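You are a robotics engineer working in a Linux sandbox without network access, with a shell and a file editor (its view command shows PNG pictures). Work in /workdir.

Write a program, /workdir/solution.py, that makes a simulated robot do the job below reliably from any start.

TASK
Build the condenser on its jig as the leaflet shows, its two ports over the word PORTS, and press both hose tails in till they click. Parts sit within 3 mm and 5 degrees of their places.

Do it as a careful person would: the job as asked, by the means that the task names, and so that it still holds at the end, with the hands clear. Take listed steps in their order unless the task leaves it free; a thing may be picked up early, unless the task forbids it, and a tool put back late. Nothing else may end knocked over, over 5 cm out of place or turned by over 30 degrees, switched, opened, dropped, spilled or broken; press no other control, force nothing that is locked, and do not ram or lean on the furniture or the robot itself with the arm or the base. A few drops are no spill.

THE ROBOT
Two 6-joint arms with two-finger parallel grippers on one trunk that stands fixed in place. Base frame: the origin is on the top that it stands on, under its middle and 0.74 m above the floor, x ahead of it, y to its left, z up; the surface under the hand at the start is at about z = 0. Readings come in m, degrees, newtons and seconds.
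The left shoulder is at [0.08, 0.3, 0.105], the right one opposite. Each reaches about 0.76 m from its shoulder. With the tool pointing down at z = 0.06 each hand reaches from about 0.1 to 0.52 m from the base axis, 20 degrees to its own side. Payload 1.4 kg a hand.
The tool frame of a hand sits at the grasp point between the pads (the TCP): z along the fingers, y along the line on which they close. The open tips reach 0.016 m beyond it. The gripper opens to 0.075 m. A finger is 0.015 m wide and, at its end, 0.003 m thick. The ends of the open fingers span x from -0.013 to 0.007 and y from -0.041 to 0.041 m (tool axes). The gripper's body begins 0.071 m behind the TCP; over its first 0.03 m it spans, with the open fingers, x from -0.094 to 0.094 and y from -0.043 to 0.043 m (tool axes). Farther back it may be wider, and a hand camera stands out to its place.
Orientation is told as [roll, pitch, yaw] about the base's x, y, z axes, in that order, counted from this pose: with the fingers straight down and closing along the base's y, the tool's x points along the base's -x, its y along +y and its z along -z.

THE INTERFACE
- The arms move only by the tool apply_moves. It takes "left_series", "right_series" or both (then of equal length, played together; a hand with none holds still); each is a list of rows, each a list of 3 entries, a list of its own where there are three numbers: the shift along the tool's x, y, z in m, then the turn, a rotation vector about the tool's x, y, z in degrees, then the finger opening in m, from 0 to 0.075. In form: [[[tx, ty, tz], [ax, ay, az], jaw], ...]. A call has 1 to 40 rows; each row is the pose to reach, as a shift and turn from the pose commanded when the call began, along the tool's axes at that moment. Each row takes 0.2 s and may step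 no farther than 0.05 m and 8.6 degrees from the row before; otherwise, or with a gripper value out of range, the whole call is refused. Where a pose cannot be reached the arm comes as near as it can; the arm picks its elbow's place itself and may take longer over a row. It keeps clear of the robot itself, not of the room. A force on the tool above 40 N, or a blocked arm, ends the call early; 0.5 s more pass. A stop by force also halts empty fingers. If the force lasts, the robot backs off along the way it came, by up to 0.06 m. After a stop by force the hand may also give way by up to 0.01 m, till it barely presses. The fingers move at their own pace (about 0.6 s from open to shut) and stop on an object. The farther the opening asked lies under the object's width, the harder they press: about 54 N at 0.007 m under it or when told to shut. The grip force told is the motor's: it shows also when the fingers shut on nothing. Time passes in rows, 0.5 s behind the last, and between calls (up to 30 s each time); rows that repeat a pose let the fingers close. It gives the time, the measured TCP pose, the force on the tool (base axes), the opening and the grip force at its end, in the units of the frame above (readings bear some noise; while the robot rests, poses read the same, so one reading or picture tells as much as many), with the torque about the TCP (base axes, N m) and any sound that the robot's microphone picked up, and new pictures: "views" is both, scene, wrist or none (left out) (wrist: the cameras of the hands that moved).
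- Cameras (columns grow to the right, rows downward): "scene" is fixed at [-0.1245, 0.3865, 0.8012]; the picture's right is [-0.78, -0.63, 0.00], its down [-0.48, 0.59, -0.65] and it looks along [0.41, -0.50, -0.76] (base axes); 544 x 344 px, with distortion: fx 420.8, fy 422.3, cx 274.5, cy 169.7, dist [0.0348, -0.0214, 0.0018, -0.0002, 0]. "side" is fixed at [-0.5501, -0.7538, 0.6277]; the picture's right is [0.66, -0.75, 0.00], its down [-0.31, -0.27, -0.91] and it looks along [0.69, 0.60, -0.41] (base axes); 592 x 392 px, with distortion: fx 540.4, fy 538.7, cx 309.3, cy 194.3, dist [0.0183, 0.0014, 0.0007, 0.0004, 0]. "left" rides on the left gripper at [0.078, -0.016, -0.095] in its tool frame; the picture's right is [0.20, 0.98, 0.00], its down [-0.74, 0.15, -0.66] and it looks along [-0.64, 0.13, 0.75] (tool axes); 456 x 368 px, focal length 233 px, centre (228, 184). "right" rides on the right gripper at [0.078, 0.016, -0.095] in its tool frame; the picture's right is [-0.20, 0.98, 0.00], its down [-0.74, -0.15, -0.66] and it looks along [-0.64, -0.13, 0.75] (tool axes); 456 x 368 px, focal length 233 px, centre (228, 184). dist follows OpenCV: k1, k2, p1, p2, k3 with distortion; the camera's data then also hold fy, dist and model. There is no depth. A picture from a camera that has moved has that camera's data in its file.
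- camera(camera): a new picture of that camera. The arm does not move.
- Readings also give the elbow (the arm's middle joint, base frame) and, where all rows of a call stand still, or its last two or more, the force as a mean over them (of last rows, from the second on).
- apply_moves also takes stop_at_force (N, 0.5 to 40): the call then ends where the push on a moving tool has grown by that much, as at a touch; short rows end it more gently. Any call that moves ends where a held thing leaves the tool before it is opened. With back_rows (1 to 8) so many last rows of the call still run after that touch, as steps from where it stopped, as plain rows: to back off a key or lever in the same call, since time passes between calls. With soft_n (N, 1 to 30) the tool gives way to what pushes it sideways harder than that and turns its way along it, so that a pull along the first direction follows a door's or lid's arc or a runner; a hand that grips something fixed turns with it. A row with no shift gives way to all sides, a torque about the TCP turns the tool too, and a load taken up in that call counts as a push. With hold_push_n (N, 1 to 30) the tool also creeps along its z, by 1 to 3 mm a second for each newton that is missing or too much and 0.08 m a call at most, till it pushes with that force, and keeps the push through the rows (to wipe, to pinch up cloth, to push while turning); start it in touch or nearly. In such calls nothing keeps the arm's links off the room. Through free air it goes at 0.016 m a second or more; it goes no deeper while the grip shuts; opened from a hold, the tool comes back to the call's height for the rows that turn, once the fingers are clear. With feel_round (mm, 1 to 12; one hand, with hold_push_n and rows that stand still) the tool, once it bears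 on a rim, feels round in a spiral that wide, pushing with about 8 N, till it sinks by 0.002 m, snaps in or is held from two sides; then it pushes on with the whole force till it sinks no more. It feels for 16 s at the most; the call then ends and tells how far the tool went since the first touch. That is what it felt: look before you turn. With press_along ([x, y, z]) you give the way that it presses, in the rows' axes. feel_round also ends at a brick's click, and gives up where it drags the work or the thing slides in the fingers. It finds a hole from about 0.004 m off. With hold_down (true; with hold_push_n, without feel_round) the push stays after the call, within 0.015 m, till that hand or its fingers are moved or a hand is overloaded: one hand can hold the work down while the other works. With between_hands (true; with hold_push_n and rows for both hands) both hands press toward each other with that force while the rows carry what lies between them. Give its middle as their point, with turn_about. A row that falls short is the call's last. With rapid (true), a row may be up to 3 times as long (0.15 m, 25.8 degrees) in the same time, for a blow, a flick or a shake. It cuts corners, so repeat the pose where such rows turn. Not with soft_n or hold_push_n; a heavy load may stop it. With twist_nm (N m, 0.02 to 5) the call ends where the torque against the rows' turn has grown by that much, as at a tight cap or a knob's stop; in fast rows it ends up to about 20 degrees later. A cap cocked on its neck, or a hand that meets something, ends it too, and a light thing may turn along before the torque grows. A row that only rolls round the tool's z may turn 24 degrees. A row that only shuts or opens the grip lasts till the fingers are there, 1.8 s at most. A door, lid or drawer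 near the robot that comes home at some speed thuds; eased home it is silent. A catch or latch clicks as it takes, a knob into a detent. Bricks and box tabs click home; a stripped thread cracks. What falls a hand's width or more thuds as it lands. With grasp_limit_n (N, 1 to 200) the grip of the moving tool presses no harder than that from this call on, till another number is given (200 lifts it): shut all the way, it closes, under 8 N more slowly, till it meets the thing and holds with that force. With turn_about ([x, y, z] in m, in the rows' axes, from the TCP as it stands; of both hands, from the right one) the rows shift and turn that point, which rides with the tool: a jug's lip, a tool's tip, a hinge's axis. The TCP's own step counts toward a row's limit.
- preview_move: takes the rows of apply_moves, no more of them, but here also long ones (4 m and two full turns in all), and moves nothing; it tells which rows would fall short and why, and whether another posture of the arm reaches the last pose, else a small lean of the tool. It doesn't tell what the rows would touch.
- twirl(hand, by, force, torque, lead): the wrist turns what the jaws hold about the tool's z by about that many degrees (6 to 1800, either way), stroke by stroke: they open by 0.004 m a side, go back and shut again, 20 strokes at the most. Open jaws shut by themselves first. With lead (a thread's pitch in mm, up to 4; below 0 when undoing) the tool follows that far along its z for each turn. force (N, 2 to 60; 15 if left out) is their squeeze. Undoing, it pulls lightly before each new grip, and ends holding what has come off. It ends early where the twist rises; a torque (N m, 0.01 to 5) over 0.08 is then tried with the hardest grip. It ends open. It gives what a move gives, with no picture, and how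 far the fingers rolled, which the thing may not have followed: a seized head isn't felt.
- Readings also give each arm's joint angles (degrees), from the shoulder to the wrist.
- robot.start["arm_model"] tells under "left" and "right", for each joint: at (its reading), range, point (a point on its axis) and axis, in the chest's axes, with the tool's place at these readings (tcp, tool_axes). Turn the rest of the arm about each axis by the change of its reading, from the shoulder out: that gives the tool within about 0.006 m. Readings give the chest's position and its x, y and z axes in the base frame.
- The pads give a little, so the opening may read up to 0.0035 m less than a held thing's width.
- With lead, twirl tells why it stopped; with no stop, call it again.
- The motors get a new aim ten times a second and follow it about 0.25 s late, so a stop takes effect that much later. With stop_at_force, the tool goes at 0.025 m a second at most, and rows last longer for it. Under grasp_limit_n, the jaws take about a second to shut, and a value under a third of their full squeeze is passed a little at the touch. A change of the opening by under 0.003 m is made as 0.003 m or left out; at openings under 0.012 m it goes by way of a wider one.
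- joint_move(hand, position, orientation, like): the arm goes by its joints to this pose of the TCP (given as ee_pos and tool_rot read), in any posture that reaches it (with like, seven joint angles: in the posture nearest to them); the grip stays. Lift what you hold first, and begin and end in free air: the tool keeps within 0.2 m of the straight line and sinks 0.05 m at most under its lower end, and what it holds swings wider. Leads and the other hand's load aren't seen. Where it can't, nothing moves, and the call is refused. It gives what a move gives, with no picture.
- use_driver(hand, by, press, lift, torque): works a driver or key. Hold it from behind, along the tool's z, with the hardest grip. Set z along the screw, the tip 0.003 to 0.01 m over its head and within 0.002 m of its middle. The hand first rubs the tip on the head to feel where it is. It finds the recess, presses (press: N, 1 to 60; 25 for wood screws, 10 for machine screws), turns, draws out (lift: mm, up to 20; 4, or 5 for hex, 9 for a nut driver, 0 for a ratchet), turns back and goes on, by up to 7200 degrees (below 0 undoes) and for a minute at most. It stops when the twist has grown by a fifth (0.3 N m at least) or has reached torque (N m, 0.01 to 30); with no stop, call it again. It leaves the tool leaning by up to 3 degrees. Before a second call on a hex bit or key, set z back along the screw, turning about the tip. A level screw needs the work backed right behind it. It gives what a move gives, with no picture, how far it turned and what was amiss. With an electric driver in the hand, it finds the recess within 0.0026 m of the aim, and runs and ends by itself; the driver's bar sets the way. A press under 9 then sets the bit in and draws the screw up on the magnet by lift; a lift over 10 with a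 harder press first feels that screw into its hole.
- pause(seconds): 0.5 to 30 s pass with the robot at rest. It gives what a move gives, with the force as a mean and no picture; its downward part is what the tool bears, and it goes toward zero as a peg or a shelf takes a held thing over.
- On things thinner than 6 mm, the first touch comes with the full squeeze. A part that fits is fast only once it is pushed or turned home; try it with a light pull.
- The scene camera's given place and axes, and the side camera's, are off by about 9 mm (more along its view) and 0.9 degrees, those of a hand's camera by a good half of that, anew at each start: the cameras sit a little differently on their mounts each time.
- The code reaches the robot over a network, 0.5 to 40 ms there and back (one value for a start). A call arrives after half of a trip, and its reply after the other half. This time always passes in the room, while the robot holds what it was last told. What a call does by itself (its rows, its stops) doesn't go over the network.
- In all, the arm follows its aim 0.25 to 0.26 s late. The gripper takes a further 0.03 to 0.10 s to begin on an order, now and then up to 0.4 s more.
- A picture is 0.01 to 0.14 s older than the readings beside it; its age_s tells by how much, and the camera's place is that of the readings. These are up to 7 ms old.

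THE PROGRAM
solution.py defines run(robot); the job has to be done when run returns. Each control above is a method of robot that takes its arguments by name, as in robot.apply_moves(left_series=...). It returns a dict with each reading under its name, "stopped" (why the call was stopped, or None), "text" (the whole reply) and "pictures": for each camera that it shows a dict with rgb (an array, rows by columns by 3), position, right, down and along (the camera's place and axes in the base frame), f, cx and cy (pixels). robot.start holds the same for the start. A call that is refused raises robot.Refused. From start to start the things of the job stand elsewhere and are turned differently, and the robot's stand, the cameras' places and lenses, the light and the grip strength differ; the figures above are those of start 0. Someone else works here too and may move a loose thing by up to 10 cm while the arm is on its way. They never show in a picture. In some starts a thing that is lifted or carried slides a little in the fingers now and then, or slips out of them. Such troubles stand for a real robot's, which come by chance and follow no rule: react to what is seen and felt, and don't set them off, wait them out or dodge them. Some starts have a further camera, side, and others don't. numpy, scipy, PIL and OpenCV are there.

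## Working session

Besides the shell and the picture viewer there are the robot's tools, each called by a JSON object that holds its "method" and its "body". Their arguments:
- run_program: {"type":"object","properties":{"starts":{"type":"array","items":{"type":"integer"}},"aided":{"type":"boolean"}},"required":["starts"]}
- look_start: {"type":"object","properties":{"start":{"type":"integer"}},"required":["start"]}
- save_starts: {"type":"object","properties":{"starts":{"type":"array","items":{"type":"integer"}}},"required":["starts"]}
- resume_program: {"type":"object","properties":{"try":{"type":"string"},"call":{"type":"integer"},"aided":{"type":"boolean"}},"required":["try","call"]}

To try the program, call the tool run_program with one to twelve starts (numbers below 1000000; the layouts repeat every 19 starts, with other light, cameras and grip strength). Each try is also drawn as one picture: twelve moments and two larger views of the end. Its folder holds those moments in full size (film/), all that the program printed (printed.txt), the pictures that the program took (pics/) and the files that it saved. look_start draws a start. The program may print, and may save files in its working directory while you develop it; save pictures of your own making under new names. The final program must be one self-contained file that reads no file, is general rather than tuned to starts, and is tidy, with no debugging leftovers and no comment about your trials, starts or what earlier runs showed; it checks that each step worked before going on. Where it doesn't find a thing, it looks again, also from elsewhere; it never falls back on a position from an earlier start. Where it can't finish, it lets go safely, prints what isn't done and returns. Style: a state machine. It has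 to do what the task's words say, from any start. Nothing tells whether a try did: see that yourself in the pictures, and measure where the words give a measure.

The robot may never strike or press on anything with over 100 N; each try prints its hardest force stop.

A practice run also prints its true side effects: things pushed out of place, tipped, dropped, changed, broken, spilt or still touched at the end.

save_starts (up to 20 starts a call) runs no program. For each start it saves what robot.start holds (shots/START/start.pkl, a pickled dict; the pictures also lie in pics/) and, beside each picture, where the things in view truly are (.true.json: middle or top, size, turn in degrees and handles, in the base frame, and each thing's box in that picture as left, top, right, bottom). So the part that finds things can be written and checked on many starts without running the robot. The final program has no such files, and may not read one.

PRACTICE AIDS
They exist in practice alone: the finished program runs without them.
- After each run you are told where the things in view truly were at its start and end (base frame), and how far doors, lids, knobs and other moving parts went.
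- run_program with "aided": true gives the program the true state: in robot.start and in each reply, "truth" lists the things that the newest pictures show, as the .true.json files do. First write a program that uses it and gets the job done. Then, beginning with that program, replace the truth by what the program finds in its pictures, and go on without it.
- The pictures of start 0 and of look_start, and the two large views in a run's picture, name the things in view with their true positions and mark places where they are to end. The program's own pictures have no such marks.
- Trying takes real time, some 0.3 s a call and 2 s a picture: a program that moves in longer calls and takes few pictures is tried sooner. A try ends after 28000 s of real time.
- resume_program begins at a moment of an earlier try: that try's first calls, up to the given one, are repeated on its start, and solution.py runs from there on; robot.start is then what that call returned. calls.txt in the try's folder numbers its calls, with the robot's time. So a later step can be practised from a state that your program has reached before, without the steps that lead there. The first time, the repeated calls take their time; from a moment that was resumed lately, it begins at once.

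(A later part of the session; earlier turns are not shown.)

View /workdir/v/a.png

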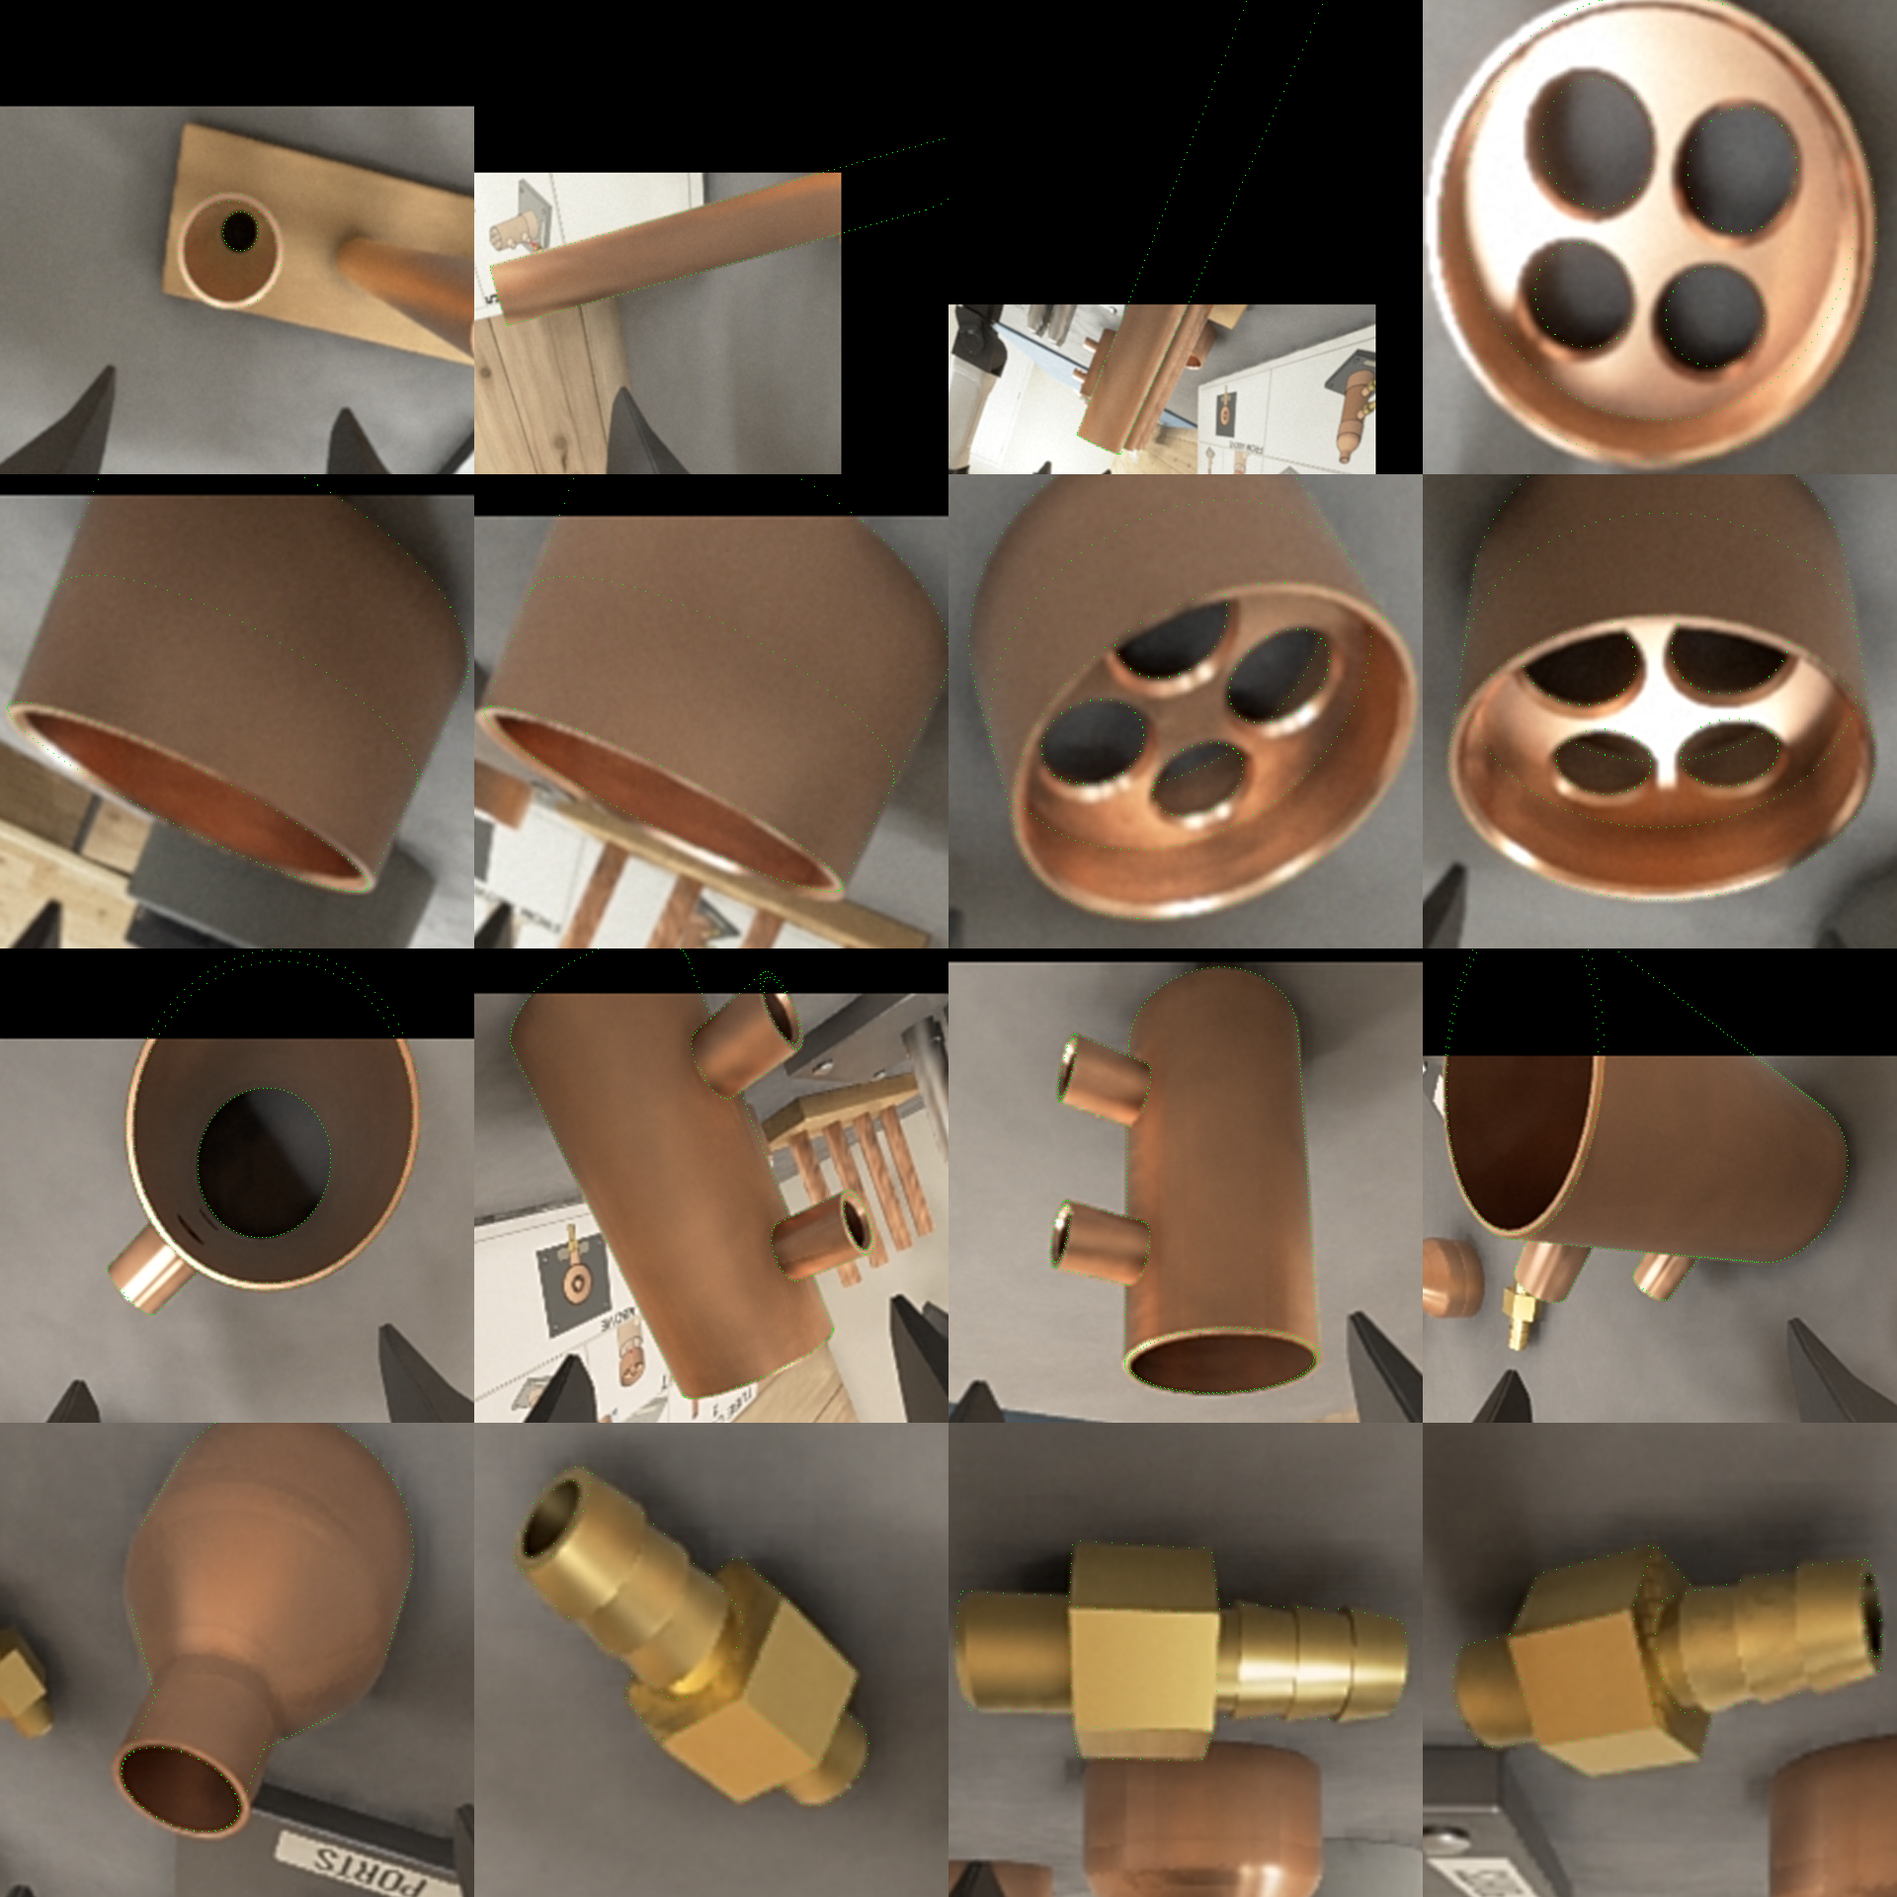

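```bash
cd /workdir && ls && wc -l src/*.py && cat build.py devkit.py
```

```text
__pycache__
ba.py
build.py
chk.py
core.py
dev.py
devkit.py
dims.py
fitm.py
kin.py
lay.py
mont.py
opt_survey.py
pics
runs
sfm.py
shots
solution.py
src
start0
t1.py
t10.py
t11.py
t12.py
t13.py
t14.py
t2.py
t3.py
t4.py
t5.py
t6.py
t7.py
t8.py
t9.py
v
  114 src/p0_head.py
  171 src/p1_solids.py
   35 src/p2_parts.py
  267 src/p3_arm.py
  126 src/p4_room.py
  254 src/p5_view.py
  146 src/p6_fit.py
   66 src/p7_find.py
 1179 total
import glob,sys
src=''.join(open(f).read() for f in sorted(glob.glob('/workdir/src/p*.py')))
open('/workdir/core.py','w').write(src.rstrip()+'\n')
"""dev only: pickling of job state, drawing"""
import sys,pickle,time,types,io
sys.path.insert(0,'/workdir')
from core import *
import core
np.set_printoptions(precision=2,suppress=True,linewidth=200)
class Rob:
    def __init__(s,robot): s._r=robot; s.start=robot.start; s.Refused=robot.Refused; s.n=0; s.log=[]
    def __getattr__(s,name):
        f=getattr(s._r,name)
        def call(**kw):
            o=f(**kw); s.n+=1
            s.log.append((name,kw,{k:v for k,v in o.items() if k!='pictures'})); return o
        return call
class _P(pickle.Pickler):
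    def persistent_id(s,o): return 'robot' if isinstance(o,Rob) or type(o).__name__=='NoRob' else None
class NoRob: pass
def save(obj,f):
    with open(f,'wb') as h: _P(h).dump(obj)
def load(f,robot=None):
    class U(pickle.Unpickler):
        def persistent_load(s,p): return robot or NoRob()
    return U(open(f,'rb')).load()
def _vstate(s): return {k:v for k,v in s.__dict__.items() if k not in ('hidden','colours','warmth','slopes','maps','features')}
core.View.__getstate__=_vstate
def _astate(s): return {**s.__dict__,'shapes':{},'reply':{k:v for k,v in s.reply.items() if k!='pictures'}}
core.Arm.__getstate__=_astate
import json,glob
def truth_things(st):
    th={}
    for f in glob.glob(f'/workdir/shots/{st%19}/pics/*.true.json'):
        for t in json.load(open(f))['things']: th[(t['name'],tuple(t['centre']))]=t
    return list(th.values())
def truth_bodies(st):
    out=[]
    for t in truth_things(st):
        c=np.array(t['centre']); y=t['yaw']*DEG; n=t['name']; f=pose([c[0],c[1],0])@spin(y)
        if n=='vapour tube': out.append(part('tube',shifted(f,0.016*EZ)))
        if n=='drilled collar': out.append(part('collar',f))
        if n=='copper cone': out.append(part('cone',f))
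        if n=='peg board': out.append(part('board',f))
        if n=='leaflet': out.append(part('leaflet',f@spin(90*DEG)))
        if n=='water jacket': out.append(part('jacket',f@spin(-90*DEG)@pose([-0.01,0,0])))
        if n=='brass hose tail': out.append(part('tail',f@pose([0.0135,0,0.0095])@spin(90*DEG,EY)))
    return out
def draw(v,bodies,scale=3,box=None):
    im=cv2.resize(v.rgb[...,::-1],None,fx=scale,fy=scale,interpolation=cv2.INTER_CUBIC)
    for b in bodies:
        e=carry(inverse(b.frame),v.eye[:3,3])
        L=[l for s in b.solids for l in s.outline(e,1.5*MM)]
        if not L: continue
        P=carry(b.frame,np.concatenate([l[0] for l in L])); d=P-v.eye[:3,3]; r=np.linalg.norm(d,axis=1)
        px,z=v.project(P[b.hit(v.eye[:3,3],d/r[:,None])>r-0.0015])
        for p in px[z>0.02]: cv2.circle(im,tuple(((p+0.5)*scale-0.5).round().astype(int)),1 if scale>2 else 0,(0,255,0),-1)
    return im
def crop(v,b,bodies,size=400,pad=1.15):
    c,r=ball_round(b.skin()); px,z=v.project(c); h=max(int(r/z*v.focal*pad),8); s=size/(2*h)
    M=np.array([[s,0,size/2-s*px[0]],[0,s,size/2-s*px[1]]])
    im=cv2.warpAffine(v.rgb[...,::-1],M,(size,size),flags=cv2.INTER_CUBIC)
    for b in bodies:
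        e=carry(inverse(b.frame),v.eye[:3,3])
        L=[l for so in b.solids for l in so.outline(e,1.5*MM)]
        P=carry(b.frame,np.concatenate([l[0] for l in L])); d=P-v.eye[:3,3]; r=np.linalg.norm(d,axis=1)
        p,z=v.project(P[b.hit(v.eye[:3,3],d/r[:,None])>r-0.0015])
        for u in (p@M[:,:2].T+M[:,2])[z>0.02].round().astype(int):
            if 0<=u[0]<size and 0<=u[1]<size: im[u[1],u[0]]=(0,255,0)
    return im
```

```bash
cd /workdir && cat src/p0_head.py src/p1_solids.py src/p2_parts.py
```

```text
"""Builds the tube condenser on its jig with two arms and their hand cameras.

The readings of the arms are off by degrees, so the program first calibrates
both arms against the room with their own cameras.  Every part is then found by
its colour, measured by fitting its outline, gripped, and aligned with its seat
while both hand cameras watch.  A state machine runs the steps of the leaflet,
checks each one and goes back where one fails.
"""
import itertools
from functools import cached_property

import cv2
import numpy as np
from scipy import ndimage, sparse
from scipy.linalg import block_diag
from scipy.sparse.csgraph import connected_components, dijkstra
from scipy.spatial import ConvexHull, cKDTree
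from scipy.spatial.transform import Rotation

MM = 0.001
DEG = np.pi / 180
EX, EY, EZ = np.eye(3)


class Trouble(Exception):
    """A step did not work; the state machine decides how to go on."""


# ---------------------------------------------------------------- geometry

def unit(v):
    return v / np.maximum(np.linalg.norm(v, axis=-1, keepdims=True), 1e-12)


def wrap(angle, period=2 * np.pi):
    return (angle + period / 2) % period - period / 2


def turn(vector):
    """Rotation matrices for rotation vectors."""
    vector = np.asarray(vector, float)
    return Rotation.from_rotvec(vector.reshape(-1, 3)).as_matrix().reshape(vector.shape + (3,))


def pose(place=(0, 0, 0), axes=np.eye(3)):
    place, axes = np.asarray(place, float), np.asarray(axes, float)
    out = np.zeros(np.broadcast_shapes(place.shape[:-1], axes.shape[:-2]) + (4, 4))
    out[..., :3, :3], out[..., :3, 3], out[..., 3, 3] = axes, place, 1
    return out


def spin(angle, axis=EZ):
    return pose(axes=turn(np.multiply.outer(angle, axis)))


def inverse(frame):
    axes = np.swapaxes(frame[..., :3, :3], -1, -2)
    return pose(-(axes @ frame[..., :3, 3:])[..., 0], axes)


def carry(frame, points):
    """Points given in a frame, told in the frame's parent."""
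    return points @ np.swapaxes(frame[..., :3, :3], -1, -2) + (
        frame[..., None, :3, 3] if np.ndim(points) > 1 else frame[..., :3, 3])


def offset(frame, origin):
    """Shift and rotation vector (parent's axes) that take origin to frame."""
    return np.r_[frame[:3, 3] - origin[:3, 3],
                 Rotation.from_matrix(frame[:3, :3] @ origin[:3, :3].T).as_rotvec()]


def nudged(frame, step):
    """The frame shifted and turned about its own origin, in its parent's axes."""
    step = np.asarray(step, float)
    return pose(frame[:3, 3] + step[..., :3], turn(step[..., 3:]) @ frame[:3, :3])


def shifted(frame, shift):
    return pose(shift) @ frame


def squared(axes):
    left, _, right = np.linalg.svd(axes)
    return left @ right


def heading(vector):
    return np.arctan2(vector[1], vector[0])


def angle_about(axis, start, end):
    return np.arctan2(np.cross(start, end) @ axis,
                      np.sum(start * end, -1) - (start @ axis) * (end @ axis))


def freedom(shift, tilt, axes=np.eye(3)):
    """Columns that span how far a body may be shifted and turned along some axes."""
    return np.kron(np.eye(2), axes) * np.r_[np.broadcast_to(shift, 3), np.broadcast_to(tilt, 3)]


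def about(twists, lever):
    """The same twists, told at a point that lies a lever away."""
    return np.r_[twists[:3] + np.cross(twists[3:].T, lever).T, twists[3:]]


def pointing(azimuth, tilt, roll=0.0):
    """Tool pose that leans from straight down toward an azimuth.

    With a positive tilt the hand's camera is below the fingers, with a negative
    one it is above them and the fingers point the other way."""
    return spin(azimuth) @ spin(np.pi - np.asarray(tilt), EY) @ spin(roll)


# ------------------------------------------------------------------ solids

SPACING = 9 * MM      # of the points that stand for a solid's skin


def ball_round(points):
    centre = (points.min(0) + points.max(0)) / 2
    return centre, np.linalg.norm(points - centre, axis=1).max() + 1 * MM


class Block:
    """A convex solid given by its corners."""

    def __init__(self, corners):
        self.corners = np.asarray(corners, float)
        self.ball = ball_round(self.corners)
        planes = ConvexHull(self.corners).equations
        self.planes = planes[np.unique(planes.round(5) + 0.0, axis=0, return_index=True)[1]]
        on = np.abs(self.corners @ self.planes[:, :3].T + self.planes[:, 3]) < 1e-6
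        self.edges = [(a, b, np.flatnonzero(on[a] & on[b]))
                      for a, b in itertools.combinations(range(len(on)), 2)
                      if (on[a] & on[b]).sum() == 2]

    @classmethod
    def box(cls, xs, ys, zs):
        return cls(list(itertools.product(xs, ys, zs)))

    def gap(self, points):
        return (points @ self.planes[:, :3].T + self.planes[:, 3]).max(-1)

    @cached_property
    def skin(self):
        """Points along the edges."""
        ends = [(self.corners[a], self.corners[b]) for a, b, _ in self.edges]
        return np.concatenate([np.linspace(a, b, int(np.linalg.norm(b - a) / SPACING) + 2)
                               for a, b in ends])

    def hit(self, eye, rays):
        """How far along each ray the solid is met."""
        slope = rays @ self.planes[:, :3].T
        reach = -(self.planes[:, :3] @ eye + self.planes[:, 3]) / np.where(slope == 0, 1e-12, slope)
        enter = np.where(slope < 0, reach, -np.inf).max(1)
        leave = np.where(slope >= 0, reach, np.inf).min(1)
        return np.where((enter <= leave) & (enter > 0), enter, np.inf)

    def outline(self, eye, spacing):
        """Points and tangents of the edges that face the eye."""
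        facing = self.planes[:, :3] @ eye + self.planes[:, 3] > 0
        return [stroke(self.corners[a], self.corners[b], spacing)
                for a, b, faces in self.edges if facing[faces].any()]


class Lathe:
    """A turned solid: a profile of (radius, height) pairs round the z of a frame.

    Its visible rims are the profile's points, unless others are named; holes
    are (x, y, radius) of bores through its flat faces."""

    def __init__(self, profile, frame=np.eye(4), rims=None, holes=()):
        self.profile = np.asarray(profile, float)
        self.frame, self.back, self.holes = frame, inverse(frame), holes
        self.rims = [(0, 0, r, z) for r, z in (profile if rims is None else rims) if r > 0]
        self.radius = self.profile[:, 0].max()
        self.low, self.high = self.profile[:, 1].min(), self.profile[:, 1].max()
        self.rims += [(x, y, r, z) for x, y, r in holes for z in (self.low, self.high)]
        self.ball = ball_round(self.skin)

    def gap(self, points):
        local = carry(self.back, points)
        side = np.hypot(local[..., 0], local[..., 1]) - self.radius
        end = np.abs(local[..., 2] - (self.low + self.high) / 2) - (self.high - self.low) / 2
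        return np.hypot(np.maximum(side, 0), np.maximum(end, 0)) + np.minimum(np.maximum(side, end), 0)

    @cached_property
    def skin(self):
        heights = np.linspace(self.low, self.high, int((self.high - self.low) / SPACING / 2) + 2)
        return carry(self.frame, np.concatenate(
            [ring(0, 0, self.radius, z, SPACING)[0] for z in heights]))

    def hit(self, eye, rays):
        eye, rays = carry(self.back, eye), rays @ self.frame[:3, :3]
        nearest = np.full(len(rays), np.inf)
        for (r0, z0), (r1, z1) in zip(self.profile, self.profile[1:]):
            if z0 == z1:
                reach = (z0 - eye[2]) / np.where(rays[:, 2] == 0, 1e-12, rays[:, 2])
                x, y = (eye[:2] + reach[:, None] * rays[:, :2]).T
                inside = np.abs(np.hypot(x, y) - (r0 + r1) / 2) <= abs(r1 - r0) / 2
                for hx, hy, radius in self.holes:
                    inside &= np.hypot(x - hx, y - hy) > radius
                found = [(reach, inside)]
            else:
                flare = (r1 - r0) / (z1 - z0)
                at_eye = r0 + flare * (eye[2] - z0)
                a = rays[:, 0] ** 2 + rays[:, 1] ** 2 - (flare * rays[:, 2]) ** 2 + 1e-14
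                b = rays[:, :2] @ eye[:2] - at_eye * flare * rays[:, 2]
                square = b * b - a * (eye[:2] @ eye[:2] - at_eye ** 2)
                root = np.sqrt(np.maximum(square, 0))
                found = [(reach, (square > 0) & (np.abs(eye[2] + reach * rays[:, 2] - (z0 + z1) / 2)
                                                 <= abs(z1 - z0) / 2))
                         for reach in ((-b - root) / a, (-b + root) / a)]
            for reach, inside in found:
                nearest = np.where(inside & (reach > 0), np.minimum(reach, nearest), nearest)
        return nearest

    def outline(self, eye, spacing):
        """Points and tangents of the rims and of the flanks' silhouettes."""
        eye = carry(self.back, eye)
        lines = [ring(*rim, spacing) for rim in self.rims]
        for (r0, z0), (r1, z1) in zip(self.profile, self.profile[1:]):
            if z1 > z0:
                cosine = (r0 + (r1 - r0) / (z1 - z0) * (eye[2] - z0)) / max(np.hypot(*eye[:2]), 1e-9)
                for angle in heading(eye) + np.array([-1, 1]) * np.arccos(cosine) if abs(cosine) < 1 else ():
                    out = np.array([np.cos(angle), np.sin(angle), 0])
                    lines.append(stroke(r0 * out + z0 * EZ, r1 * out + z1 * EZ, spacing))
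        return [(carry(self.frame, points), tangents @ self.frame[:3, :3].T) for points, tangents in lines]


def stroke(start, end, spacing):
    count = max(int(np.linalg.norm(end - start) / spacing), 1)
    along = (np.arange(count)[:, None] + 0.5) / count
    return start + along * (end - start), np.tile(unit(end - start), (count, 1))


def ring(x, y, radius, z, spacing):
    angle = np.linspace(0, 2 * np.pi, max(int(2 * np.pi * radius / spacing), 8), endpoint=False)
    cos, sin = np.cos(angle), np.sin(angle)
    return (np.c_[x + radius * cos, y + radius * sin, np.full(len(angle), z)],
            np.c_[-sin, cos, 0 * angle])


def pipe(outer, inner, low, high, frame=np.eye(4)):
    return Lathe([(inner, low), (outer, low), (outer, high), (inner, high), (inner, low)], frame,
                 rims=[(inner, low), (outer, low), (outer, high), (inner, high)])


class Body:
    """Solids that move together, with their pose in the base frame."""

    def __init__(self, kind, solids, frame=np.eye(4)):
        self.kind, self.solids, self.frame = kind, solids, frame

    def at(self, frame):
        return Body(self.kind, self.solids, frame)

    @property
    def place(self):
        return self.frame[:3, 3]

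    def gap(self, points):
        local = carry(inverse(self.frame), points)
        return np.min([solid.gap(local) for solid in self.solids], axis=0)

    def skin(self):
        return carry(self.frame, np.concatenate([solid.skin for solid in self.solids]))

    def hit(self, eye, rays):
        eye, rays = carry(inverse(self.frame), eye), rays @ self.frame[:3, :3]
        nearest = np.full(len(rays), np.inf)
        for solid in self.solids:
            centre, radius = solid.ball
            near = np.flatnonzero((rays @ (centre - eye)) ** 2 > np.sum((centre - eye) ** 2) - radius ** 2)
            if len(near):
                nearest[near] = np.minimum(nearest[near], solid.hit(eye, rays[near]))
        return nearest

    def outline(self, eye, spacing):
        eye = carry(inverse(self.frame), eye)
        lines = [line for solid in self.solids for line in solid.outline(eye, spacing)]
        points, tangents = map(np.concatenate, zip(*lines))
        return carry(self.frame, points), tangents @ self.frame[:3, :3].T


# ------------------------------------------------------------------- parts

def mm(*values):
    return np.array(values, float) * MM


PINS = mm((1, 1), (-1, 1), (-1, -1), (1, -1)) * 10.3
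PORTS = [pose(z * EZ) @ spin(90 * DEG, EY) for z in mm(25, 80)]
HEXAGON = [(11 * np.cos(a), 11 * np.sin(a), z) for a in np.arange(30, 360, 60) * DEG for z in (-14, 0)]

MODELS = {
    "tube": [pipe(*mm(8, 7, 0, 120))],
    "collar": [pipe(*mm(29, 27.5, 0, 31)),
               Lathe(mm((0, 13), (27.5, 13), (27.5, 18), (0, 18)), rims=mm((27.5, 18)),
                     holes=[(x, y, 8.7 * MM) for x, y in PINS])],
    "jacket": [pipe(*mm(27, 25.5, 0, 106))] + [pipe(*mm(8, 6.5, 26, 47), port) for port in PORTS],
    "cone": [Lathe(mm((27, 0), (27, 15), (14, 48), (14, 66), (12.5, 66), (12.5, 48)))],
    "tail": [Block(mm(*HEXAGON)), Lathe(mm((6, 0), (6, 10), (0, 10))),
             Lathe(mm((0, -37), (6.5, -37), (6.5, -14)))],
    "board": [Block.box(mm(-100, 100), mm(-30, 30), mm(0, 16))],
    "jig": [Block.box(mm(-60, 60), mm(-60, 60), mm(0, 10))] + [
        Lathe(mm((7, 10), (7, 60), (3.5, 75), (0, 75)), pose((x, y, 0))) for x, y in PINS],
    "leaflet": [Block([(x, y, z) for y in mm(-210, 210) for x, z in mm((-97, 0), (56, 265), (97, 0))])],
}
COLOURED = ("tube", "collar", "jacket", "cone", "tail", "board")


def part(kind, frame=np.eye(4)):
    return Body(kind, MODELS[kind], frame)


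LABEL = mm(48, 0, 7.5, 25)      # its middle on the jig, and its half sides
LYING = pose(mm(13.5, 0, 9.5)) @ spin(90 * DEG, EY)
```

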